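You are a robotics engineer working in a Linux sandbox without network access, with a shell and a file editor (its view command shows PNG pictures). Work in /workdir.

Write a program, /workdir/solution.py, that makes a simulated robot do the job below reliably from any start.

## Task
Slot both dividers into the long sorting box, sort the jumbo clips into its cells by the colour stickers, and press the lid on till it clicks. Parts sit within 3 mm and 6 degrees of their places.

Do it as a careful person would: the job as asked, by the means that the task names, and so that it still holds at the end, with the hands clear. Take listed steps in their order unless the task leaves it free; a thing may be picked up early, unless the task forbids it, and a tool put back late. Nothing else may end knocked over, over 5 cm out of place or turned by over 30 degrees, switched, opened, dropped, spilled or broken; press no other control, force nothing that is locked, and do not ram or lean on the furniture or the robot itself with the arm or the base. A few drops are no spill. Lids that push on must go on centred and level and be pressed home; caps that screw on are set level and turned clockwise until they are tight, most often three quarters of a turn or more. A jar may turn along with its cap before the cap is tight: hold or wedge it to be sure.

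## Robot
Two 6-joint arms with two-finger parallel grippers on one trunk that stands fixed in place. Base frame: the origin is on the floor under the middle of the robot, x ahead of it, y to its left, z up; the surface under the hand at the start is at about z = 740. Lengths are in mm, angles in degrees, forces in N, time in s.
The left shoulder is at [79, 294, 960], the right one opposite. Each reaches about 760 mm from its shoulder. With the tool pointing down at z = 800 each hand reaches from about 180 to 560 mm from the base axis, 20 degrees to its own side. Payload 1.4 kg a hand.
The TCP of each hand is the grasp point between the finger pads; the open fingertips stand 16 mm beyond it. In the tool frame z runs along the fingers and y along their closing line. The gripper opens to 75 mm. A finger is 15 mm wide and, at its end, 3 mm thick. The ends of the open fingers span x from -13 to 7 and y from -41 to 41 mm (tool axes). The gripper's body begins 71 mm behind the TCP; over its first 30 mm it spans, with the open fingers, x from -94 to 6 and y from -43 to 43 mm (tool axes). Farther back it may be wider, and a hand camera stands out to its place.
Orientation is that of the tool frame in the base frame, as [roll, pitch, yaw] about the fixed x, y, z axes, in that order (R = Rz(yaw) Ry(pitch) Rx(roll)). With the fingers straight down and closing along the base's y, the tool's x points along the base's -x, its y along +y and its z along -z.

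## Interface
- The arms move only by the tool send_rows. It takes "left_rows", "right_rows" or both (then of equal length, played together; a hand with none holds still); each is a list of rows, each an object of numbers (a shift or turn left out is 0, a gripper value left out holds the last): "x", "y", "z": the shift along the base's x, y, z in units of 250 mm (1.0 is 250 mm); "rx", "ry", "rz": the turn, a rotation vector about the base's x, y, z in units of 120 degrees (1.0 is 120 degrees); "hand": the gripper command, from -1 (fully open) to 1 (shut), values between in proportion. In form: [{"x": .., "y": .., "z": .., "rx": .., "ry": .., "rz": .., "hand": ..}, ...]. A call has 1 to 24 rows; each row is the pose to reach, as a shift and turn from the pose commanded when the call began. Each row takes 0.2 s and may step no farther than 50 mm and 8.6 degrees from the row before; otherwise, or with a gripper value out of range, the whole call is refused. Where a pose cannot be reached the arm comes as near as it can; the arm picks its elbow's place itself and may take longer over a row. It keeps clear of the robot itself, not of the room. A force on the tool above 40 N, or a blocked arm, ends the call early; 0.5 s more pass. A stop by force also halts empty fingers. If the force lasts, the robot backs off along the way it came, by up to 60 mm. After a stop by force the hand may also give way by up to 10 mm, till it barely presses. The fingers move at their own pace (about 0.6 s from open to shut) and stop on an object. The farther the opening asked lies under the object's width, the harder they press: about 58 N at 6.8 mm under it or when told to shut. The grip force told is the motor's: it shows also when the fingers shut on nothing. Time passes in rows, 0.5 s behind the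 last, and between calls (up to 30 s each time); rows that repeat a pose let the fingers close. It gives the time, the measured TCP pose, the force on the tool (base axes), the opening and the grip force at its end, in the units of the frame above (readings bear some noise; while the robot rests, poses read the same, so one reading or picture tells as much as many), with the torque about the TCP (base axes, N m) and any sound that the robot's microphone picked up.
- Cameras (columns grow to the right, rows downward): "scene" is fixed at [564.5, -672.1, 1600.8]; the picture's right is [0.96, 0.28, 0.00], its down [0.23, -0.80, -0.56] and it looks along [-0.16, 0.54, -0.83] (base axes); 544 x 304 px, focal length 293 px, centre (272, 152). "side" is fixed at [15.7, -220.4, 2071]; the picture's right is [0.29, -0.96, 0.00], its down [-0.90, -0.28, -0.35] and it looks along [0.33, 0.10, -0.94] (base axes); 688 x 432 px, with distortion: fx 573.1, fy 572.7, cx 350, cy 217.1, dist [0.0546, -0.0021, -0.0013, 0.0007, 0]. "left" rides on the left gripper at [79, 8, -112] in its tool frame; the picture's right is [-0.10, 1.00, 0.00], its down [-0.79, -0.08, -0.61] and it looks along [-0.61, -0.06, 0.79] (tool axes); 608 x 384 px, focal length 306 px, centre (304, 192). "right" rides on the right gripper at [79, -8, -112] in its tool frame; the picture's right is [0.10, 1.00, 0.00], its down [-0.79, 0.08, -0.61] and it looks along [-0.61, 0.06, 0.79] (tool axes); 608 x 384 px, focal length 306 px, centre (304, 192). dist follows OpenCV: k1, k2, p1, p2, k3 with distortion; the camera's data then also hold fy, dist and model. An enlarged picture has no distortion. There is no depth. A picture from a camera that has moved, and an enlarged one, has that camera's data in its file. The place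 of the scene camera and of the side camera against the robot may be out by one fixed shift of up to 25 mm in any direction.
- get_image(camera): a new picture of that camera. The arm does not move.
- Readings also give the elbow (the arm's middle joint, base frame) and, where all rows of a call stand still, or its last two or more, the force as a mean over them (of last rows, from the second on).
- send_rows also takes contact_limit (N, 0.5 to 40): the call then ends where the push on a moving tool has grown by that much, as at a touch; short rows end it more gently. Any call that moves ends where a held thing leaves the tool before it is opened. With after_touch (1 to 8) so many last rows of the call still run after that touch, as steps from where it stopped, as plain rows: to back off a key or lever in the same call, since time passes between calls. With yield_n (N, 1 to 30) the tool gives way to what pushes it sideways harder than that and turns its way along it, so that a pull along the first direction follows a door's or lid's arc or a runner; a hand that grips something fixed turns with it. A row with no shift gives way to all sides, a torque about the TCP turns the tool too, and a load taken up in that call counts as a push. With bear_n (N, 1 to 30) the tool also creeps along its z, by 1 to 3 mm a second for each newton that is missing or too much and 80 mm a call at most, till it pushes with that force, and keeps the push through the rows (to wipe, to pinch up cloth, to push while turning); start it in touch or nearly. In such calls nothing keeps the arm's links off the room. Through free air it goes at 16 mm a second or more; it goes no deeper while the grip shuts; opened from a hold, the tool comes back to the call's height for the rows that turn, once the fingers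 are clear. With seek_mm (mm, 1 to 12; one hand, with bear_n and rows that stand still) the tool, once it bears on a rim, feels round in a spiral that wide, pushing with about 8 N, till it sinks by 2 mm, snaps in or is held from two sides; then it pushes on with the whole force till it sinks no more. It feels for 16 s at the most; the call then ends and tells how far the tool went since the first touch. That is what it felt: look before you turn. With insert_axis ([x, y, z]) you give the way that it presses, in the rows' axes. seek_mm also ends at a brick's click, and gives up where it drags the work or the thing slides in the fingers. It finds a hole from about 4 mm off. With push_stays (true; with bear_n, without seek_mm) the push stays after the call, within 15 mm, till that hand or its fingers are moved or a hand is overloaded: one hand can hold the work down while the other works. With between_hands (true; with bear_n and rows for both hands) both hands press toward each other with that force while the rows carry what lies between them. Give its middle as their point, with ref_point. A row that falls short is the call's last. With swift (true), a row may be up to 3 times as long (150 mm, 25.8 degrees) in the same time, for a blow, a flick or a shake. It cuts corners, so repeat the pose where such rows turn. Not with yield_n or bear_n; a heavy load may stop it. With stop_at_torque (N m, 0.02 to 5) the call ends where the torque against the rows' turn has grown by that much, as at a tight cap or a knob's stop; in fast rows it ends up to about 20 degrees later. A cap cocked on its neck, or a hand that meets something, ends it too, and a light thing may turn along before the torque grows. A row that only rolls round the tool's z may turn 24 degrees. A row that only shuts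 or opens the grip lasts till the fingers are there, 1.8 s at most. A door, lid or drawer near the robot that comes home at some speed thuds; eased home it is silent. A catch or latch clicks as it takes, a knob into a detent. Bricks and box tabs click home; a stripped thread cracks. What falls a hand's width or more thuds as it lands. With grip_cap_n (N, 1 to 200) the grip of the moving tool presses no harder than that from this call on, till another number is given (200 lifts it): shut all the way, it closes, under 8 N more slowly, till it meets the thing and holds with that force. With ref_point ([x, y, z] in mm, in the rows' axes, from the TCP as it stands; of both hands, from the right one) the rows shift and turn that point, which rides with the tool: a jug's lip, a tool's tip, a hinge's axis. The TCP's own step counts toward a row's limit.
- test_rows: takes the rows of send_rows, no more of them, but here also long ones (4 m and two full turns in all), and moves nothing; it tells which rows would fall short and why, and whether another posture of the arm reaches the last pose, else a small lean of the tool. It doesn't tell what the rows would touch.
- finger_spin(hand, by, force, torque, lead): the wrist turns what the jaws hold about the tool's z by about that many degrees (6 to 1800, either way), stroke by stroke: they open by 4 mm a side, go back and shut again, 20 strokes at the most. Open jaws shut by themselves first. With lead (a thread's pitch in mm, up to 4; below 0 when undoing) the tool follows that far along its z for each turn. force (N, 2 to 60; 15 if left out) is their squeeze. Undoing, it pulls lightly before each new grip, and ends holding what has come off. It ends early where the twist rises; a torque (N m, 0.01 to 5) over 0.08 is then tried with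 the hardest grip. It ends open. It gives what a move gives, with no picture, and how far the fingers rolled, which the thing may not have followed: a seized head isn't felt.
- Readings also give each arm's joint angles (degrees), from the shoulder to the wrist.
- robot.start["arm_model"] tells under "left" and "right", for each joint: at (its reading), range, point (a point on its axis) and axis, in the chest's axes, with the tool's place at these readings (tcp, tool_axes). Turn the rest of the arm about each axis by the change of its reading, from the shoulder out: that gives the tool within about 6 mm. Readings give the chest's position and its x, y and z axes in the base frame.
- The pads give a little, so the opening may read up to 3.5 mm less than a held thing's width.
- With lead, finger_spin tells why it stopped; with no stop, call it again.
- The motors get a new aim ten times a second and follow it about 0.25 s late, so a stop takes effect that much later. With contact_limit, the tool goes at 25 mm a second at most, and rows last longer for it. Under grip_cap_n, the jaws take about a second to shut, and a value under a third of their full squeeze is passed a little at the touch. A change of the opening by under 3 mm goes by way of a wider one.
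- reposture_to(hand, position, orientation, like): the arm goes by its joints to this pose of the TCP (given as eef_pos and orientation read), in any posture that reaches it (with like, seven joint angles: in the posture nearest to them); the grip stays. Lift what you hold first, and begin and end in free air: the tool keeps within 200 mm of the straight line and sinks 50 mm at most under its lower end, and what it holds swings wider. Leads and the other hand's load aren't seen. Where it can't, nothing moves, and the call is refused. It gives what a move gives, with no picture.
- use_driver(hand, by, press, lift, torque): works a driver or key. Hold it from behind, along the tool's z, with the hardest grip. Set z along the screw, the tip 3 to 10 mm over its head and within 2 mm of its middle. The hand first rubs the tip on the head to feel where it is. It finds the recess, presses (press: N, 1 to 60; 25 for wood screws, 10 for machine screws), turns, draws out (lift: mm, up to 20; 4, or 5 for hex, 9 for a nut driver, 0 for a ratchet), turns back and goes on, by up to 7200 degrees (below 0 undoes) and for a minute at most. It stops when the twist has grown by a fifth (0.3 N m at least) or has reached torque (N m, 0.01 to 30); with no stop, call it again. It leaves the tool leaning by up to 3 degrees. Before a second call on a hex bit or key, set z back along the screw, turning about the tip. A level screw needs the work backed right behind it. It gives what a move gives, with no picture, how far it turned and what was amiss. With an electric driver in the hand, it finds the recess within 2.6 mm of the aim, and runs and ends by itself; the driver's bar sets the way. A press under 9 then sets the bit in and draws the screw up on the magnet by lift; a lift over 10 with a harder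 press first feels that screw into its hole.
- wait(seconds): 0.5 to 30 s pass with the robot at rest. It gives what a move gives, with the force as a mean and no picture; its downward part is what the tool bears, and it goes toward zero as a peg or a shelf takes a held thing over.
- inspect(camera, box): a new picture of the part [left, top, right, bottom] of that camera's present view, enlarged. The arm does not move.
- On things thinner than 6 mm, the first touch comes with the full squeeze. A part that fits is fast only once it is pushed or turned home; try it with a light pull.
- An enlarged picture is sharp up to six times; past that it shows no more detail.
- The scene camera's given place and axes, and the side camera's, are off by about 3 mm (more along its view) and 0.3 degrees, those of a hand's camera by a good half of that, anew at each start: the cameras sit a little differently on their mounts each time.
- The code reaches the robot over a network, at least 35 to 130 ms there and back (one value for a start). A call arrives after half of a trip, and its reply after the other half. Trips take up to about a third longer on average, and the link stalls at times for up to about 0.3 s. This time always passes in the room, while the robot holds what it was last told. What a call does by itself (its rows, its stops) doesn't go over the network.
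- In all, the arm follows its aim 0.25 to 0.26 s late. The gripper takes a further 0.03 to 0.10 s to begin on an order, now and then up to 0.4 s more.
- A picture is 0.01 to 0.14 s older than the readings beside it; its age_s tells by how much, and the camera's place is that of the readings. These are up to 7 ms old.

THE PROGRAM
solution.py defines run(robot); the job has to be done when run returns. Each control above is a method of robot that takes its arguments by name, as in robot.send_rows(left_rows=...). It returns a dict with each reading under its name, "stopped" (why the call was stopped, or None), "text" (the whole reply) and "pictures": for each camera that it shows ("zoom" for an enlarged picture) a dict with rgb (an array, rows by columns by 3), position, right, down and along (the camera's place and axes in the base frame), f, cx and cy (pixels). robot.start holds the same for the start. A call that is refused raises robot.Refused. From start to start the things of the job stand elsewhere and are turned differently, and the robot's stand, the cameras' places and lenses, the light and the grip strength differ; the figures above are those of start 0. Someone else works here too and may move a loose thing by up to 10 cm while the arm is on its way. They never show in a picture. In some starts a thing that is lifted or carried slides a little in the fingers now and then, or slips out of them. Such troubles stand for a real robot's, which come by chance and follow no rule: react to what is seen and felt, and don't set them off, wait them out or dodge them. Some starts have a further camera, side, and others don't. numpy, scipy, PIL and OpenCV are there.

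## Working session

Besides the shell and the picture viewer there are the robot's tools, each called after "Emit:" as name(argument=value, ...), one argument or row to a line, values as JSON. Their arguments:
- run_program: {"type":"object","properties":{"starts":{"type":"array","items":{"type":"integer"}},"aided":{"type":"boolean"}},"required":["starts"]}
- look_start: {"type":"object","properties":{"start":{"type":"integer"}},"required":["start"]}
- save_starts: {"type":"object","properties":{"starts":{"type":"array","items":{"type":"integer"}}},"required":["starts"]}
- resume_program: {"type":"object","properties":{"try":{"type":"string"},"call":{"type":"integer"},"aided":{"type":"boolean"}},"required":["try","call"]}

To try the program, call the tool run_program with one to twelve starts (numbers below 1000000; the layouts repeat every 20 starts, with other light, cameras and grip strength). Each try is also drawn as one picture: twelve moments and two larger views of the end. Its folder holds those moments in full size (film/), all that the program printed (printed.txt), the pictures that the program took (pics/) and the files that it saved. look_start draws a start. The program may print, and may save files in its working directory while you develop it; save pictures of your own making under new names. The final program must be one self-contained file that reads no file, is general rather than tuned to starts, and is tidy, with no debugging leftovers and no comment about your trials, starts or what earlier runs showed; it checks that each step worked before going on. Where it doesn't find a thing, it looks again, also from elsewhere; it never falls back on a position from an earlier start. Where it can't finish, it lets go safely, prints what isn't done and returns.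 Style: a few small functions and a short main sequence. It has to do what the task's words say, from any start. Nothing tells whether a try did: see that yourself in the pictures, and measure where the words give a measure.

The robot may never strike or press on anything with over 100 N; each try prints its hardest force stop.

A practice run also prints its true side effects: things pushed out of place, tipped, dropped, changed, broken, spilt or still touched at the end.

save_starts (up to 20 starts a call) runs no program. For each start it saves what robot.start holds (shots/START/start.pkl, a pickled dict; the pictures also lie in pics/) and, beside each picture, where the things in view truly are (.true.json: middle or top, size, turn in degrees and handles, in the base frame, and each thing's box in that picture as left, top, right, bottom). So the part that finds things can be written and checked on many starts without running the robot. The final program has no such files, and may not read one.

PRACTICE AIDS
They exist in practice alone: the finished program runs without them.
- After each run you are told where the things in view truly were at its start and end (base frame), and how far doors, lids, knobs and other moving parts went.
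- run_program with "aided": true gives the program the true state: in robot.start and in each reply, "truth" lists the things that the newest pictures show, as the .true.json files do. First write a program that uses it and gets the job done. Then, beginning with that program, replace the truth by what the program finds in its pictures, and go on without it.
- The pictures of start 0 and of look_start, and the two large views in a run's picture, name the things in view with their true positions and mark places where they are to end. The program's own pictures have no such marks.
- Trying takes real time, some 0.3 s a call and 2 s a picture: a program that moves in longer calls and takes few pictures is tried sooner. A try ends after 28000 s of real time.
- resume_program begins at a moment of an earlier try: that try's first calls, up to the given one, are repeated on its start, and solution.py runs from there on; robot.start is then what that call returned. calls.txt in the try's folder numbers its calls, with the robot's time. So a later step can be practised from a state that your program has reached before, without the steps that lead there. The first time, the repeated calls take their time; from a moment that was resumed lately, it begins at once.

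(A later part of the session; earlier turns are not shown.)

```bash
cd /workdir; mkdir -p tools tmp; cat > tools/layouts.py <<'E'
import pickle,json,numpy as np,cv2
ims={k:[] for k in ['scene','left','right','side']}
for i in range(20):
    s=pickle.load(open(f'shots/{i}/start.pkl','rb'))
    T=json.load(open(f'shots/{i}/pics/000_scene.true.json'))['things']
    print(i,'L',s['left_eef_pos'],s['left_orientation'],'R',s['right_eef_pos'],s['right_orientation'],'chest',s['chest position'],list(s['pictures']))
    for k,p in s['pictures'].items(): print('     ',k,p['position'],p['along'],p['f'],p['rgb'].shape,p.get('dist'))
    for t in T:
        if t['name']!='jumbo clip': print('   ',t['name'],t['centre'],t['size'],t['yaw'])
    print('   clips',sum(t['name']=='jumbo clip' for t in T))
    for k in ims:
        if k in s['pictures']:
            im=cv2.resize(s['pictures'][k]['rgb'][:,:,::-1],(608,384)); cv2.putText(im,str(i),(5,25),0,1,(0,255,255),2)
        else: im=np.zeros((384,608,3),np.uint8)
        ims[k].append(im)
for k,v in ims.items():
    for j in range(2):
        w=v[j*10:j*10+10]+[np.zeros((384,608,3),np.uint8)]*2
        cv2.imwrite(f'tmp/m_{k}{j}.png',np.vstack([np.hstack(w[r*3:r*3+3]) for r in range(4)]))
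E
python3 tools/layouts.py
```

```text
0 L [346.5, 189.8, 957.0] [-180.0, 0.1, 179.9] R [315.8, -106.2, 957.4] [179.8, 0.1, -179.6] chest [0.1, 0.0, 959.8] ['scene', 'right', 'left', 'side']
      scene [ 564.5 -672.1 1600.8] [-0.1558  0.5392 -0.8277] 293.3 (304, 544, 3) None
      right [ 238.2 -114.7 1069. ] [ 0.6093  0.0673 -0.7901] 306.0 (384, 608, 3) None
      left [ 267.2  197.7 1070.3] [ 0.61   -0.0611 -0.79  ] 306.0 (384, 608, 3) None
      side [  15.7 -220.4 2071. ] [ 0.3348  0.1031 -0.9366] 573.1 (432, 688, 3) [ 0.0546 -0.0021 -0.0013  0.0007  0.    ]
    long sorting box [424.0, -113.0, 750.0] [180.0, 51.0, 21.0] 176.0
    box divider [467.0, -250.0, 755.0] [2.0, 47.0, 18.0] -67.0
    box divider [487.0, -296.0, 755.0] [2.0, 47.0, 18.0] -67.0
    long box lid [480.0, -456.0, 744.0] [184.0, 55.0, 9.0] -126.0
    ribbed sorting mat [496.0, 112.0, 745.0] [180.0, 230.0, 10.0] -107.0
    slotted block [477.0, -273.0, 747.0] [90.0, 40.0, 14.0] -67.0
   clips 10
1 L [285.7, 428.5, 955.5] [179.5, -0.7, -179.7] R [324.2, -224.5, 977.9] [179.4, 0.2, -179.9] chest [-0.1, 0.1, 959.8] ['scene', 'right', 'left', 'side']
      scene [ -452.1 -1360.   1754.6] [ 0.4812  0.6893 -0.5416] 417.6 (304, 544, 3) None
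      right [ 245.3 -232.7 1089.5] [ 0.6115  0.0695 -0.7882] 306.0 (384, 608, 3) None
      left [ 208.2  434.7 1069.5] [ 0.5996 -0.0493 -0.7988] 306.0 (384, 608, 3) None
      side [ 221.1 -942.3 1389.4] [ 0.1937  0.733  -0.6521] 455.1 (432, 688, 3) [ 0.0546 -0.0021 -0.0013  0.0007  0.    ]
    long sorting box [510.0, -255.0, 750.0] [180.0, 51.0, 21.0] 34.0
    box divider [379.0, -335.0, 755.0] [2.0, 47.0, 18.0] -94.0
    box divider [375.0, -385.0, 755.0] [2.0, 47.0, 18.0] -94.0
    long box lid [469.0, -531.0, 744.0] [184.0, 55.0, 9.0] -121.0
    slotted block [377.0, -360.0, 747.0] [90.0, 40.0, 14.0] -94.0
    ribbed sorting mat [488.0, 5.0, 745.0] [180.0, 230.0, 10.0] -83.0
   clips 10
2 L [299.6, 151.6, 987.4] [179.7, 0.6, 179.8] R [353.8, -177.2, 957.4] [179.4, 0.3, -180.0] chest [0.0, -0.1, 959.9] ['scene', 'right', 'left', 'side']
      scene [-127.8  209.8 1577.8] [ 0.3975 -0.306  -0.8651] 385.9 (304, 544, 3) None
      right [ 273.4 -186.6 1068.7] [ 0.6132  0.0683 -0.787 ] 306.0 (384, 608, 3) None
      left [ 219.4  159.  1099.6] [ 0.6177 -0.0574 -0.7844] 306.0 (384, 608, 3) None
      side [ 152.2 -866.7 1462.1] [ 0.1     0.7013 -0.7058] 414.6 (432, 688, 3) [ 0.0546 -0.0021 -0.0013  0.0007  0.    ]
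    long sorting box [273.0, -147.0, 750.0] [180.0, 51.0, 21.0] 52.0
    box divider [315.0, -279.0, 755.0] [2.0, 47.0, 18.0] -85.0
    box divider [319.0, -329.0, 755.0] [2.0, 47.0, 18.0] -85.0
    long box lid [273.0, -483.0, 744.0] [184.0, 55.0, 9.0] 86.0
    slotted block [317.0, -304.0, 747.0] [90.0, 40.0, 14.0] -85.0
    sorting chart [573.0, -120.0, 873.0] [420.0, 193.0, 265.0] -89.0
   clips 10
3 L [282.5, 274.4, 1006.6] [-179.5, 0.1, -180.0] R [272.1, -13.8, 989.5] [179.8, 0.1, -179.6] chest [-0.1, -0.2, 960.0] ['scene', 'right', 'left', 'side']
      scene [ 795.  -358.3 1474.1] [-0.6289  0.3078 -0.7139] 381.8 (304, 544, 3) None
      right [ 191.9  -23.6 1101.2] [ 0.611   0.0686 -0.7887] 306.0 (384, 608, 3) None
      left [ 203.2  283.4 1119.9] [ 0.6115 -0.0649 -0.7887] 306.0 (384, 608, 3) None
      side [  28.  -847.7 1258.1] [ 0.2497  0.8328 -0.494 ] 507.5 (432, 688, 3) [ 0.0546 -0.0021 -0.0013  0.0007  0.    ]
    long sorting box [284.0, -70.0, 750.0] [180.0, 51.0, 21.0] 33.0
    box divider [254.0, -196.0, 755.0] [2.0, 47.0, 18.0] -89.0
    box divider [255.0, -246.0, 755.0] [2.0, 47.0, 18.0] -89.0
    long box lid [373.0, -367.0, 744.0] [184.0, 55.0, 9.0] -108.0
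    ribbed sorting mat [293.0, 156.0, 745.0] [180.0, 230.0, 10.0] -90.0
    slotted block [254.0, -220.0, 747.0] [90.0, 40.0, 14.0] -89.0
    sorting chart [566.0, -90.0, 873.0] [420.0, 193.0, 265.0] -88.0
   clips 9
4 L [331.4, 216.1, 955.9] [179.5, -0.1, -180.0] R [256.2, -90.2, 1014.9] [179.5, -0.3, -179.7] chest [0.1, 0.0, 960.0] ['scene', 'right', 'left', 'side']
      scene [ 155.9 -768.3 1371.7] [ 0.329  0.746 -0.579] 399.1 (304, 544, 3) None
      right [ 177.3 -100.3 1127.1] [ 0.6048  0.0706 -0.7932] 306.0 (384, 608, 3) None
      left [ 252.3  223.  1069.1] [ 0.608  -0.0522 -0.7923] 306.0 (384, 608, 3) None
      side [ 869.7 -270.1 1610.3] [-0.4691  0.2264 -0.8536] 391.3 (432, 688, 3) [ 0.0546 -0.0021 -0.0013  0.0007  0.    ]
    long sorting box [443.0, -108.0, 750.0] [180.0, 51.0, 21.0] 155.0
    box divider [448.0, -212.0, 755.0] [2.0, 47.0, 18.0] -93.0
    box divider [445.0, -262.0, 755.0] [2.0, 47.0, 18.0] -93.0
    long box lid [605.0, -381.0, 744.0] [184.0, 55.0, 9.0] 0.0
    ribbed sorting mat [462.0, 128.0, 745.0] [180.0, 230.0, 10.0] -88.0
    slotted block [447.0, -237.0, 747.0] [90.0, 40.0, 14.0] -93.0
   clips 10
5 L [307.1, 134.6, 957.7] [179.9, 0.6, 179.7] R [305.2, -136.0, 957.5] [179.3, 0.2, -180.0] chest [0.0, -0.0, 960.1] ['scene', 'right', 'left', 'side']
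      scene [ 980.  -248.7 1450.2] [-0.7191  0.1061 -0.6867] 405.1 (304, 544, 3) None
      right [ 225.2 -143.8 1069.1] [ 0.6122  0.0698 -0.7876] 306.0 (384, 608, 3) None
      left [ 227.2  142.7 1070. ] [ 0.6182 -0.0614 -0.7837] 306.0 (384, 608, 3) None
      side [ -67.  -958.3 1677.7] [ 0.3243  0.66   -0.6777] 573.1 (432, 688, 3) [ 0.0546 -0.0021 -0.0013  0.0007  0.    ]
    long sorting box [424.0, -188.0, 750.0] [180.0, 51.0, 21.0] 3.0
    box divider [384.0, -321.0, 755.0] [2.0, 47.0, 18.0] -65.0
    box divider [404.0, -366.0, 755.0] [2.0, 47.0, 18.0] -65.0
    long box lid [519.0, -404.0, 744.0] [184.0, 55.0, 9.0] -98.0
    ribbed sorting mat [447.0, 47.0, 745.0] [180.0, 230.0, 10.0] -81.0
    slotted block [394.0, -343.0, 747.0] [90.0, 40.0, 14.0] -65.0
   clips 10
6 L [321.4, 84.1, 958.5] [-179.4, -0.1, 179.7] R [303.5, -139.1, 957.3] [179.6, 0.0, 179.9] chest [0.0, 0.1, 960.2] ['scene', 'right', 'left', 'side']
      scene [  119.2 -1043.1  1628.5] [ 0.2662  0.7285 -0.6312] 417.6 (304, 544, 3) None
      right [ 225.8 -147.7 1069.3] [ 0.6079  0.0645 -0.7914] 306.0 (384, 608, 3) None
      left [ 242.5   93.2 1071.4] [ 0.6067 -0.0711 -0.7918] 306.0 (384, 608, 3) None
      side [ 983.6 -141.3 1494.5] [-0.6545 -0.0174 -0.7559] 556.2 (432, 688, 3) [ 0.0546 -0.0021 -0.0013  0.0007  0.    ]
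    long sorting box [516.0, -179.0, 750.0] [180.0, 51.0, 21.0] -137.0
    box divider [437.0, -327.0, 755.0] [2.0, 47.0, 18.0] -113.0
    box divider [418.0, -373.0, 755.0] [2.0, 47.0, 18.0] -113.0
    long box lid [577.0, -385.0, 744.0] [184.0, 55.0, 9.0] -83.0
    ribbed sorting mat [503.0, 49.0, 745.0] [180.0, 230.0, 10.0] -95.0
    slotted block [428.0, -350.0, 747.0] [90.0, 40.0, 14.0] -113.0
   clips 10
7 L [272.3, 34.7, 958.4] [-179.9, 0.7, 179.8] R [301.2, -254.8, 994.8] [179.6, 0.2, 180.0] chest [0.1, -0.2, 960.0] ['scene', 'right', 'left', 'side']
      scene [ -59.  -776.1 1409.9] [ 0.388   0.6734 -0.6293] 385.2 (304, 544, 3) None
      right [ 220.7 -262.4 1106.3] [ 0.6101  0.0663 -0.7895] 306.0 (384, 608, 3) None
      left [ 192.1   42.8 1070.8] [ 0.617  -0.0623 -0.7846] 306.0 (384, 608, 3) None
      side [ 836.1 -575.5 1408.9] [-0.5964  0.4483 -0.6659] 568.6 (432, 688, 3) [ 0.0546 -0.0021 -0.0013  0.0007  0.    ]
    long sorting box [367.0, -241.0, 750.0] [180.0, 51.0, 21.0] 25.0
    box divider [284.0, -387.0, 755.0] [2.0, 47.0, 18.0] -66.0
    box divider [304.0, -433.0, 755.0] [2.0, 47.0, 18.0] -66.0
    long box lid [380.0, -427.0, 744.0] [184.0, 55.0, 9.0] 90.0
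    ribbed sorting mat [388.0, -12.0, 745.0] [180.0, 230.0, 10.0] -91.0
    slotted block [294.0, -410.0, 747.0] [90.0, 40.0, 14.0] -66.0
   clips 10
8 L [271.2, 44.7, 982.3] [179.8, 0.6, 179.9] R [351.0, -291.5, 956.9] [179.6, 0.2, -179.9] chest [-0.0, 0.0, 960.0] ['scene', 'right', 'left', 'side']
      scene [ -178.4 -1115.8  1543.6] [ 0.3945  0.7335 -0.5534] 417.6 (304, 544, 3) None
      right [ 271.9 -299.3 1068.5] [ 0.6114  0.0671 -0.7884] 306.0 (384, 608, 3) None
      left [ 191.4   52.1 1094.7] [ 0.6166 -0.0571 -0.7853] 306.0 (384, 608, 3) None
      side [-177.3  277.8 1355.1] [ 0.6228 -0.5346 -0.5712] 573.1 (432, 688, 3) [ 0.0546 -0.0021 -0.0013  0.0007  0.    ]
    long sorting box [337.0, -246.0, 750.0] [180.0, 51.0, 21.0] -16.0
    box divider [308.0, -413.0, 755.0] [2.0, 47.0, 18.0] -108.0
    box divider [293.0, -461.0, 755.0] [2.0, 47.0, 18.0] -108.0
    long box lid [407.0, -437.0, 744.0] [184.0, 55.0, 9.0] -100.0
    slotted block [301.0, -437.0, 747.0] [90.0, 40.0, 14.0] -108.0
    ribbed sorting mat [361.0, -30.0, 745.0] [180.0, 230.0, 10.0] -84.0
   clips 10
9 L [322.6, 272.5, 985.6] [179.6, 0.4, 180.0] R [271.5, -7.1, 957.7] [179.4, -0.2, -179.7] chest [-0.0, -0.2, 959.8] ['scene', 'right', 'left', 'side']
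      scene [ 867.9  -61.9 1500. ] [-0.6822  0.028  -0.7306] 410.9 (304, 544, 3) None
      right [ 192.   -16.4 1070. ] [ 0.6037  0.0713 -0.794 ] 306.0 (384, 608, 3) None
      left [ 242.9  279.8 1098.2] [ 0.6137 -0.0542 -0.7877] 306.0 (384, 608, 3) None
      side [ -90.4 -355.8 2018.8] [ 0.3494  0.2597 -0.9003] 573.1 (432, 688, 3) [ 0.0546 -0.0021 -0.0013  0.0007  0.    ]
    long sorting box [403.0, -57.0, 750.0] [180.0, 51.0, 21.0] 85.0
    box divider [299.0, -201.0, 755.0] [2.0, 47.0, 18.0] -85.0
    box divider [304.0, -251.0, 755.0] [2.0, 47.0, 18.0] -85.0
    long box lid [405.0, -313.0, 744.0] [184.0, 55.0, 9.0] -74.0
    ribbed sorting mat [347.0, 198.0, 745.0] [180.0, 230.0, 10.0] -95.0
    slotted block [301.0, -225.0, 747.0] [90.0, 40.0, 14.0] -85.0
   clips 10
10 L [339.5, 205.3, 957.5] [179.8, 0.7, 179.9] R [320.4, -97.2, 957.5] [-179.9, 0.6, -179.7] chest [0.1, 0.1, 959.8] ['scene', 'right', 'left', 'side']
      scene [ 845.9 -521.9 1536.2] [-0.4157  0.4363 -0.798 ] 298.2 (304, 544, 3) None
      right [ 241.7 -104.3 1068.4] [ 0.6174  0.0621 -0.7842] 306.0 (384, 608, 3) None
      left [ 259.2  212.5 1069.6] [ 0.6194 -0.0576 -0.7829] 306.0 (384, 608, 3) None
      side [ -88.7 -851.7 1047.5] [ 0.5423  0.8114 -0.218 ] 573.1 (432, 688, 3) [ 0.0546 -0.0021 -0.0013  0.0007  0.    ]
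    long sorting box [374.0, -93.0, 750.0] [180.0, 51.0, 21.0] -17.0
    box divider [400.0, -194.0, 755.0] [2.0, 47.0, 18.0] -78.0
    box divider [410.0, -243.0, 755.0] [2.0, 47.0, 18.0] -78.0
    long box lid [586.0, -441.0, 744.0] [184.0, 55.0, 9.0] -7.0
    slotted block [405.0, -218.0, 747.0] [90.0, 40.0, 14.0] -78.0
    ribbed sorting mat [414.0, 97.0, 745.0] [180.0, 230.0, 10.0] -91.0
   clips 10
11 L [331.2, 209.7, 956.2] [-179.8, -0.9, 179.9] R [316.3, -104.1, 985.1] [179.3, -0.1, -179.7] chest [0.1, -0.2, 959.9] ['scene', 'right', 'left', 'side']
      scene [ 821.9  121.4 1565. ] [-0.4819 -0.2511 -0.8395] 366.0 (304, 544, 3) None
      right [ 238.7 -113.4 1097. ] [ 0.6076  0.0719 -0.791 ] 306.0 (384, 608, 3) None
      left [ 254.   217.9 1070.6] [ 0.5956 -0.0631 -0.8008] 306.0 (384, 608, 3) None
      side [ 203.9 -707.5 1474.2] [ 0.2606  0.6147 -0.7445] 520.1 (432, 688, 3) [ 0.0546 -0.0021 -0.0013  0.0007  0.    ]
    long sorting box [449.0, -132.0, 750.0] [180.0, 51.0, 21.0] 109.0
    box divider [360.0, -302.0, 755.0] [2.0, 47.0, 18.0] -84.0
    box divider [365.0, -351.0, 755.0] [2.0, 47.0, 18.0] -84.0
    long box lid [457.0, -361.0, 744.0] [184.0, 55.0, 9.0] 83.0
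    ribbed sorting mat [464.0, 110.0, 745.0] [180.0, 230.0, 10.0] -90.0
    slotted block [362.0, -326.0, 747.0] [90.0, 40.0, 14.0] -84.0
   clips 10
12 L [356.5, 170.9, 957.4] [-179.8, 0.3, 179.9] R [259.1, -80.6, 1018.0] [-179.9, -0.6, -179.7] chest [0.0, -0.1, 959.9] ['scene', 'right', 'left', 'side']
      scene [  58.8 -778.  1324.8] [ 0.3066  0.7612 -0.5714] 352.7 (304, 544, 3) None
      right [ 182.4  -89.5 1130.3] [ 0.6002  0.0623 -0.7973] 306.0 (384, 608, 3) None
      left [ 276.7  179.1 1070.2] [ 0.6125 -0.0636 -0.7879] 306.0 (384, 608, 3) None
      side [ -343.6 -1786.9  1943.2] [ 0.3119  0.7997 -0.5131] 573.1 (432, 688, 3) [ 0.0546 -0.0021 -0.0013  0.0007  0.    ]
    long sorting box [414.0, -110.0, 750.0] [180.0, 51.0, 21.0] -27.0
    box divider [317.0, -224.0, 755.0] [2.0, 47.0, 18.0] -60.0
    box divider [342.0, -268.0, 755.0] [2.0, 47.0, 18.0] -60.0
    long box lid [406.0, -394.0, 744.0] [184.0, 55.0, 9.0] 10.0
    ribbed sorting mat [400.0, 124.0, 745.0] [180.0, 230.0, 10.0] -102.0
    slotted block [330.0, -246.0, 747.0] [90.0, 40.0, 14.0] -60.0
   clips 10
13 L [312.2, 107.3, 959.3] [179.9, -0.7, 179.6] R [278.8, -183.0, 1015.8] [179.6, 0.0, -179.9] chest [0.1, 0.1, 960.1] ['scene', 'right', 'left', 'side']
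      scene [  66.1 -925.9 1369.8] [ 0.3227  0.7333 -0.5984] 343.6 (304, 544, 3) None
      right [ 201.4 -192.  1127.4] [ 0.6077  0.0665 -0.7914] 306.0 (384, 608, 3) None
      left [ 234.5  115.  1073.2] [ 0.5986 -0.0621 -0.7987] 306.0 (384, 608, 3) None
      side [ -157.9 -1521.5  1766.7] [ 0.2786  0.7838 -0.555 ] 573.1 (432, 688, 3) [ 0.0546 -0.0021 -0.0013  0.0007  0.    ]
    long sorting box [425.0, -176.0, 750.0] [180.0, 51.0, 21.0] 160.0
    box divider [468.0, -360.0, 755.0] [2.0, 47.0, 18.0] -127.0
    box divider [438.0, -400.0, 755.0] [2.0, 47.0, 18.0] -127.0
    long box lid [420.0, -545.0, 744.0] [184.0, 55.0, 9.0] 16.0
    ribbed sorting mat [408.0, 28.0, 745.0] [180.0, 230.0, 10.0] -81.0
    slotted block [453.0, -380.0, 747.0] [90.0, 40.0, 14.0] -127.0
   clips 10
14 L [253.1, 471.4, 1019.1] [179.1, -0.1, -179.5] R [303.5, -136.6, 981.6] [179.5, -0.2, -179.9] chest [-0.1, -0.1, 960.0] ['scene', 'right', 'left', 'side']
      scene [1104.7  131.7 1485.7] [-0.7692 -0.126  -0.6265] 417.6 (304, 544, 3) None
      right [ 225.6 -144.3 1093.7] [ 0.6072  0.0694 -0.7915] 306.0 (384, 608, 3) None
      left [ 174.6  476.4 1132.5] [ 0.6087 -0.0406 -0.7924] 306.0 (384, 608, 3) None
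      side [ -70.8  237.1 2162.9] [ 0.2957 -0.2047 -0.9331] 573.1 (432, 688, 3) [ 0.0546 -0.0021 -0.0013  0.0007  0.    ]
    long sorting box [457.0, -159.0, 750.0] [180.0, 51.0, 21.0] -86.0
    box divider [375.0, -241.0, 755.0] [2.0, 47.0, 18.0] -80.0
    box divider [384.0, -290.0, 755.0] [2.0, 47.0, 18.0] -80.0
    long box lid [514.0, -436.0, 744.0] [184.0, 55.0, 9.0] 105.0
    slotted block [379.0, -265.0, 747.0] [90.0, 40.0, 14.0] -80.0
    ribbed sorting mat [417.0, 111.0, 745.0] [180.0, 230.0, 10.0] -69.0
   clips 10
15 L [272.6, 450.2, 977.5] [179.8, -0.2, -179.8] R [285.6, -171.9, 1025.4] [179.4, 0.0, -179.9] chest [-0.1, -0.0, 960.1] ['scene', 'right', 'left', 'side']
      scene [-104.3 -957.5 1725.2] [ 0.385   0.6311 -0.6734] 417.6 (304, 544, 3) None
      right [ 207.7 -180.7 1137.3] [ 0.6094  0.0668 -0.79  ] 306.0 (384, 608, 3) None
      left [ 194.   457.1 1091. ] [ 0.6073 -0.0572 -0.7924] 306.0 (384, 608, 3) None
      side [  35.2  426.3 1665.8] [ 0.3797 -0.3969 -0.8356] 441.4 (432, 688, 3) [ 0.0546 -0.0021 -0.0013  0.0007  0.    ]
    long sorting box [518.0, -157.0, 750.0] [180.0, 51.0, 21.0] 2.0
    box divider [419.0, -344.0, 755.0] [2.0, 47.0, 18.0] -84.0
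    box divider [424.0, -394.0, 755.0] [2.0, 47.0, 18.0] -84.0
    long box lid [543.0, -464.0, 744.0] [184.0, 55.0, 9.0] -68.0
    slotted block [421.0, -369.0, 747.0] [90.0, 40.0, 14.0] -84.0
    ribbed sorting mat [500.0, 34.0, 745.0] [180.0, 230.0, 10.0] -86.0
   clips 10
16 L [345.4, 190.6, 957.6] [-179.4, 0.1, 179.9] R [270.0, -452.6, 989.7] [-179.4, 0.2, 179.9] chest [-0.0, 0.0, 959.9] ['scene', 'right', 'left', 'side']
      scene [ 690.2 -621.5 1537.5] [-0.3018  0.5394 -0.7861] 316.3 (304, 544, 3) None
      right [ 189.7 -459.8 1101.2] [ 0.6115  0.0512 -0.7896] 306.0 (384, 608, 3) None
      left [ 266.   199.8 1070.5] [ 0.609  -0.0681 -0.7903] 306.0 (384, 608, 3) None
      side [  71.5 -124.2 2079.3] [ 0.2459  0.0142 -0.9692] 573.1 (432, 688, 3) [ 0.0546 -0.0021 -0.0013  0.0007  0.    ]
    long sorting box [468.0, -142.0, 750.0] [180.0, 51.0, 21.0] -104.0
    box divider [491.0, -308.0, 755.0] [2.0, 47.0, 18.0] -83.0
    box divider [497.0, -358.0, 755.0] [2.0, 47.0, 18.0] -83.0
    long box lid [468.0, -456.0, 744.0] [184.0, 55.0, 9.0] -2.0
    ribbed sorting mat [458.0, 101.0, 745.0] [180.0, 230.0, 10.0] -75.0
    slotted block [494.0, -333.0, 747.0] [90.0, 40.0, 14.0] -83.0
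   clips 10
17 L [302.5, 139.8, 1001.3] [-179.5, -0.2, 179.9] R [314.0, -115.7, 957.3] [-179.6, 0.4, -179.6] chest [0.1, -0.1, 960.0] ['scene', 'right', 'left', 'side']
      scene [ 766.2  135.1 1497.3] [-0.5513 -0.3046 -0.7767] 375.2 (304, 544, 3) None
      right [ 235.5 -122.9 1068.5] [ 0.6154  0.0576 -0.7861] 306.0 (384, 608, 3) None
      left [ 223.8  148.7 1114.5] [ 0.6082 -0.0688 -0.7908] 306.0 (384, 608, 3) None
      side [  59.8 -217.2 1739.2] [ 0.2527  0.1985 -0.947 ] 573.1 (432, 688, 3) [ 0.0546 -0.0021 -0.0013  0.0007  0.    ]
    long sorting box [339.0, -100.0, 750.0] [180.0, 51.0, 21.0] -33.0
    box divider [230.0, -244.0, 755.0] [2.0, 47.0, 18.0] -124.0
    box divider [202.0, -286.0, 755.0] [2.0, 47.0, 18.0] -124.0
    long box lid [363.0, -403.0, 744.0] [184.0, 55.0, 9.0] -88.0
    ribbed sorting mat [334.0, 91.0, 745.0] [180.0, 230.0, 10.0] -92.0
    slotted block [216.0, -265.0, 747.0] [90.0, 40.0, 14.0] -124.0
   clips 10
18 L [260.7, 468.3, 955.4] [179.2, -0.1, -179.6] R [319.5, -99.4, 957.3] [-179.8, 0.4, -179.8] chest [-0.1, -0.0, 959.8] ['scene', 'right', 'left', 'side']
      scene [ -60.9 -686.5 1431.6] [ 0.4554  0.6297 -0.6294] 417.6 (304, 544, 3) None
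      right [ 240.5 -105.8 1068.6] [ 0.6141  0.0576 -0.7871] 306.0 (384, 608, 3) None
      left [ 181.9  473.8 1069.1] [ 0.6075 -0.046  -0.7929] 306.0 (384, 608, 3) None
      side [  607.1 -1076.5  1620.3] [-0.1479  0.746  -0.6493] 573.1 (432, 688, 3) [ 0.0546 -0.0021 -0.0013  0.0007  0.    ]
    long sorting box [507.0, -144.0, 750.0] [180.0, 51.0, 21.0] -70.0
    box divider [425.0, -289.0, 755.0] [2.0, 47.0, 18.0] -98.0
    box divider [418.0, -338.0, 755.0] [2.0, 47.0, 18.0] -98.0
    long box lid [518.0, -396.0, 744.0] [184.0, 55.0, 9.0] -83.0
    ribbed sorting mat [444.0, 85.0, 745.0] [180.0, 230.0, 10.0] -94.0
    slotted block [422.0, -313.0, 747.0] [90.0, 40.0, 14.0] -98.0
   clips 10
19 L [293.1, 159.3, 1015.6] [-179.4, 0.0, 179.9] R [268.2, -43.2, 958.2] [179.3, -0.2, -179.8] chest [0.0, 0.1, 960.0] ['scene', 'right', 'left', 'side']
      scene [ 736.4  236.8 1496.5] [-0.5278 -0.3437 -0.7768] 348.5 (304, 544, 3) None
      right [ 188.2  -53.  1070.1] [ 0.607   0.0714 -0.7915] 306.0 (384, 608, 3) None
      left [ 213.9  168.4 1128.8] [ 0.6093 -0.0687 -0.79  ] 306.0 (384, 608, 3) None
      side [  23.7  685.1 1050.1] [ 0.3142 -0.9157 -0.2504] 573.1 (432, 688, 3) [ 0.0546 -0.0021 -0.0013  0.0007  0.    ]
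    long sorting box [328.0, -114.0, 750.0] [180.0, 51.0, 21.0] 171.0
    box divider [265.0, -274.0, 755.0] [2.0, 47.0, 18.0] -66.0
    box divider [285.0, -320.0, 755.0] [2.0, 47.0, 18.0] -66.0
    long box lid [393.0, -299.0, 744.0] [184.0, 55.0, 9.0] 89.0
    ribbed sorting mat [351.0, 135.0, 745.0] [180.0, 230.0, 10.0] -84.0
    slotted block [275.0, -296.0, 747.0] [90.0, 40.0, 14.0] -66.0
   clips 10
```

View /workdir/tmp/m_scene0.png

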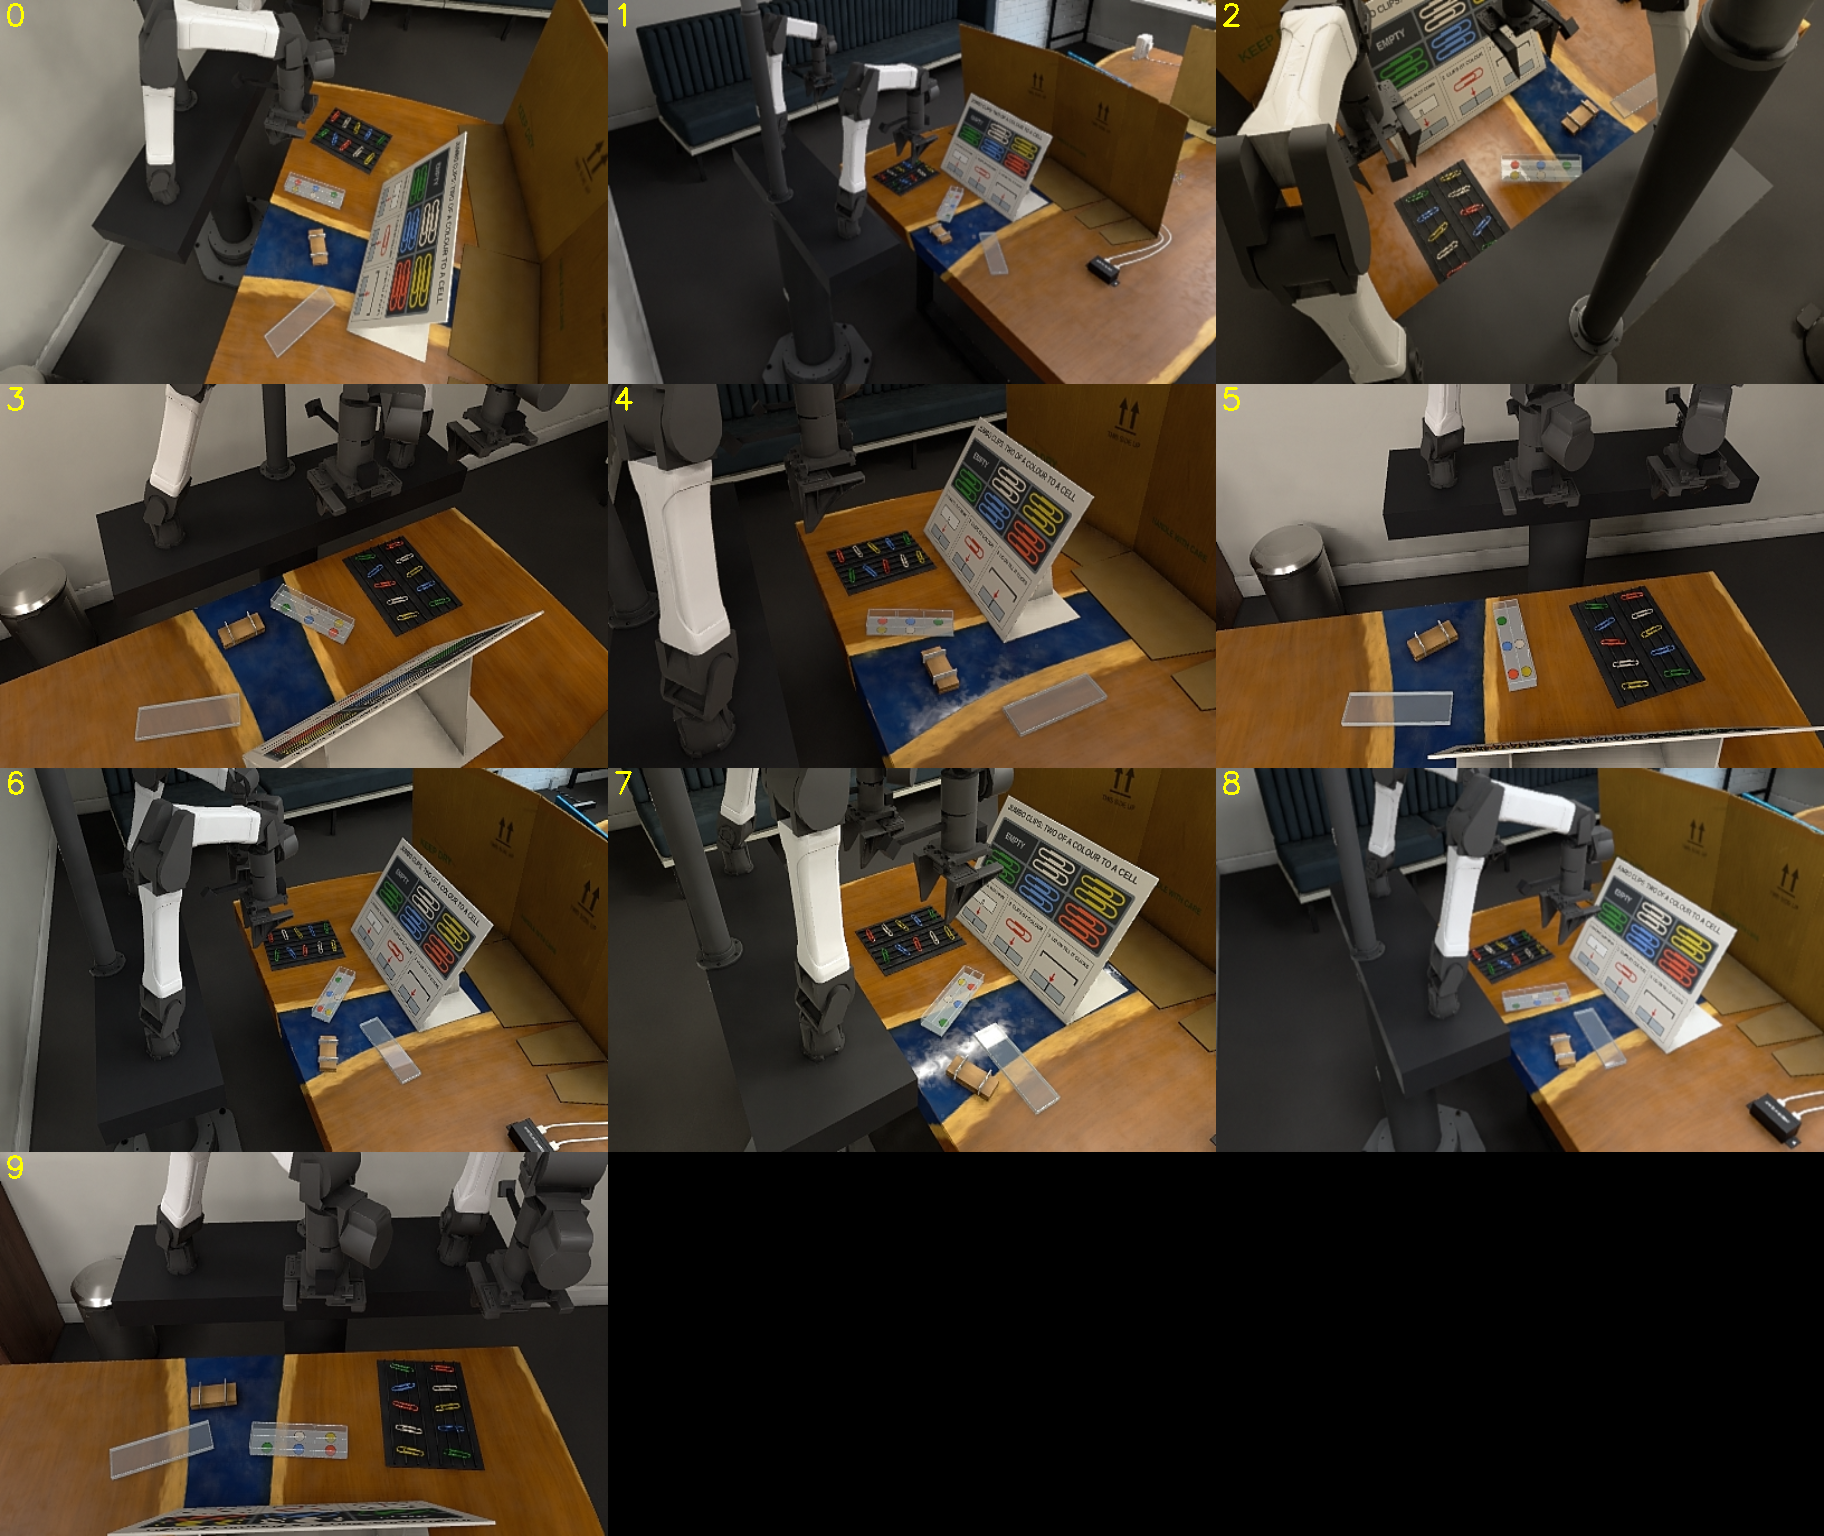

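View /workdir/tmp/m_scene1.png

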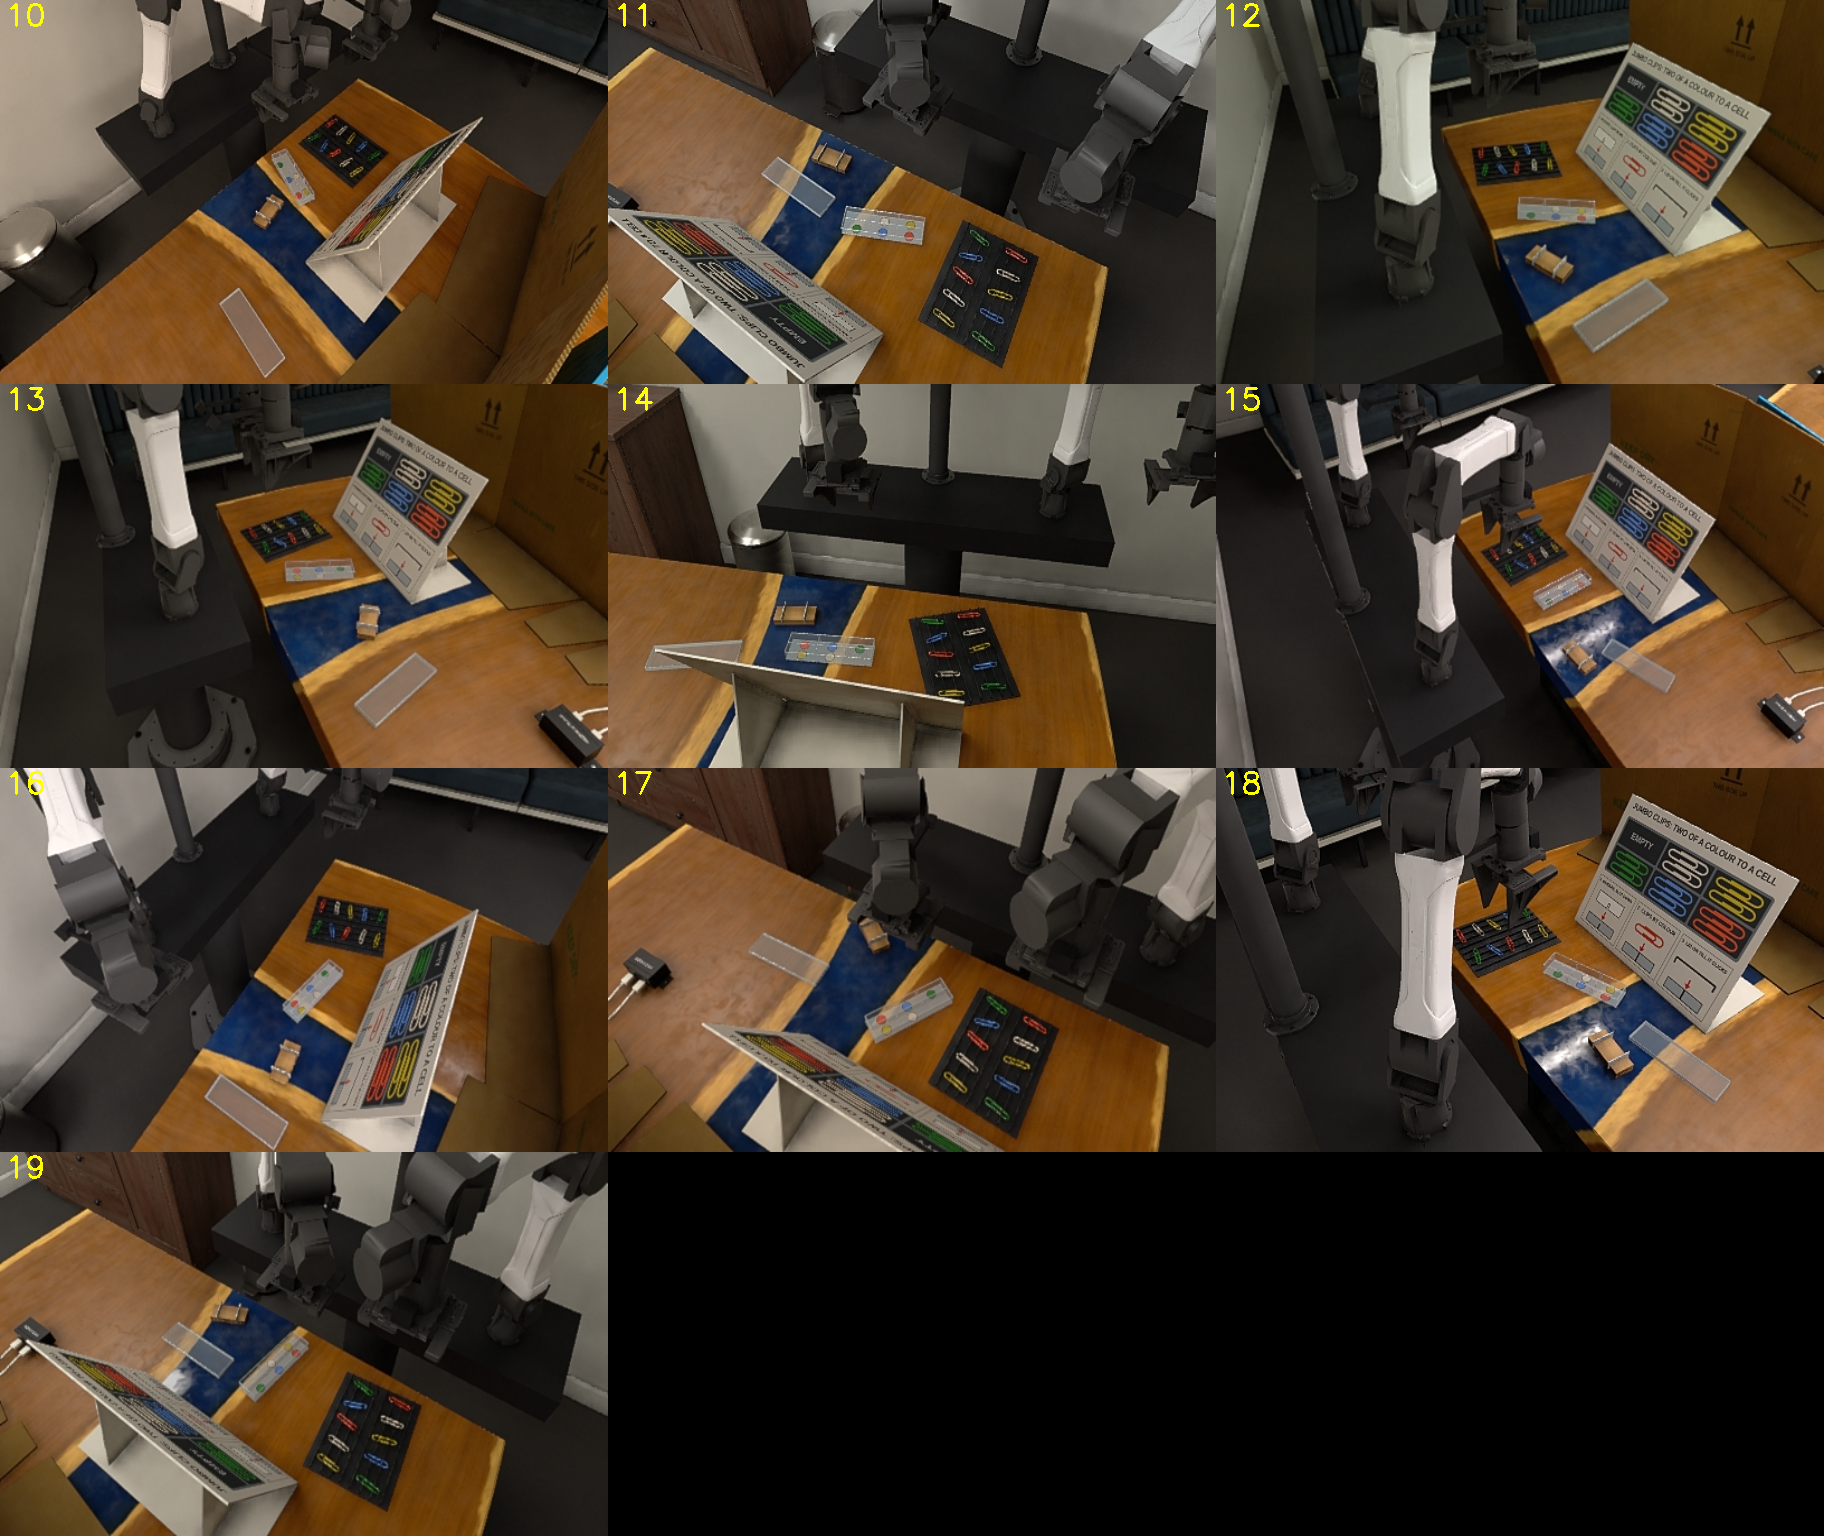

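View /workdir/tmp/m_right0.png

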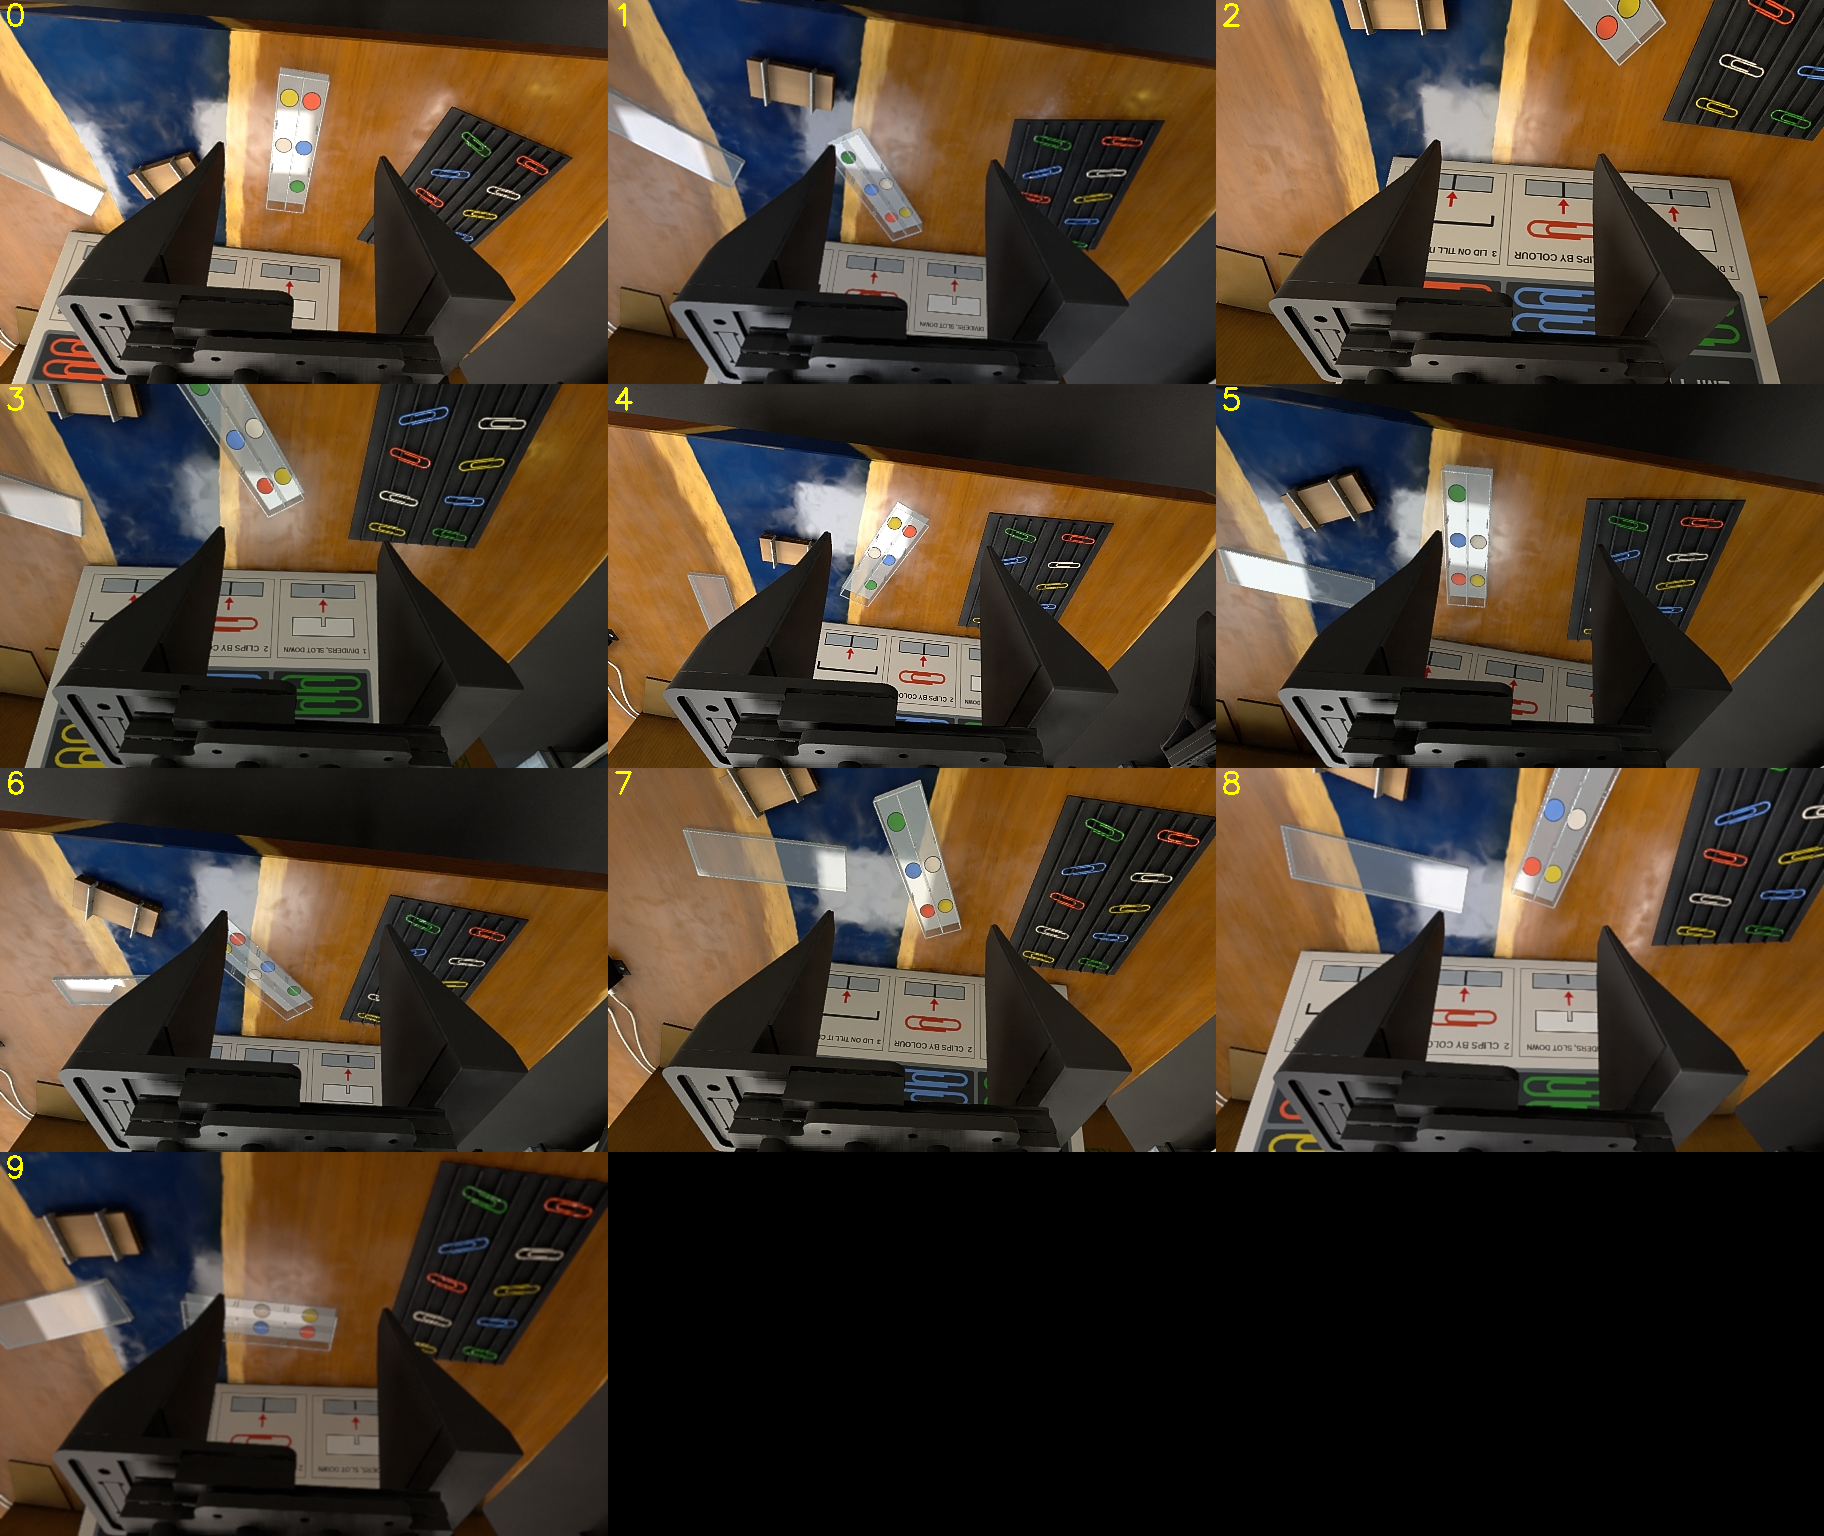

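Emit:
look_start(
  start=9,
)

```text
t: 0.0
left_eef_pos: [322.6, 272.5, 985.6]
left_orientation: [179.6, 0.4, 180.0]
left_wrist_force: [0.7, -0.2, 1.3]
left_ft_torque: [0.02, 0.02, -0.02]
left_opening: 75.1
left_grasp_force: 0.1
left_joint angles: [5.3, 7.4, 0.0, 95.3, 76.9, 90.4, 5.3]
left_elbow: [113.7, 295.4, 1220.2]
right_eef_pos: [271.5, -7.1, 957.7]
right_orientation: [179.4, -0.2, -179.7]
right_wrist_force: [1.0, -0.2, 0.1]
right_ft_torque: [0.03, 0.01, 0.01]
right_opening: 75.1
right_grasp_force: 0.1
right_joint angles: [48.7, 26.0, 0.0, 77.7, 76.1, 89.4, 48.4]
right_elbow: [150.3, -198.8, 1196.8]
chest position: [-0.0, -0.2, 959.8]
chest axes: [[1.0, 0.0, 0.0], [0.0, 1.0, 0.0], [0.0, 0.0, 1.0]]
pictures: runs/002_start9/pics/000_scene.png, runs/002_start9/pics/000_right.png, runs/002_start9/pics/000_left.png, runs/002_start9/pics/000_side.png
```

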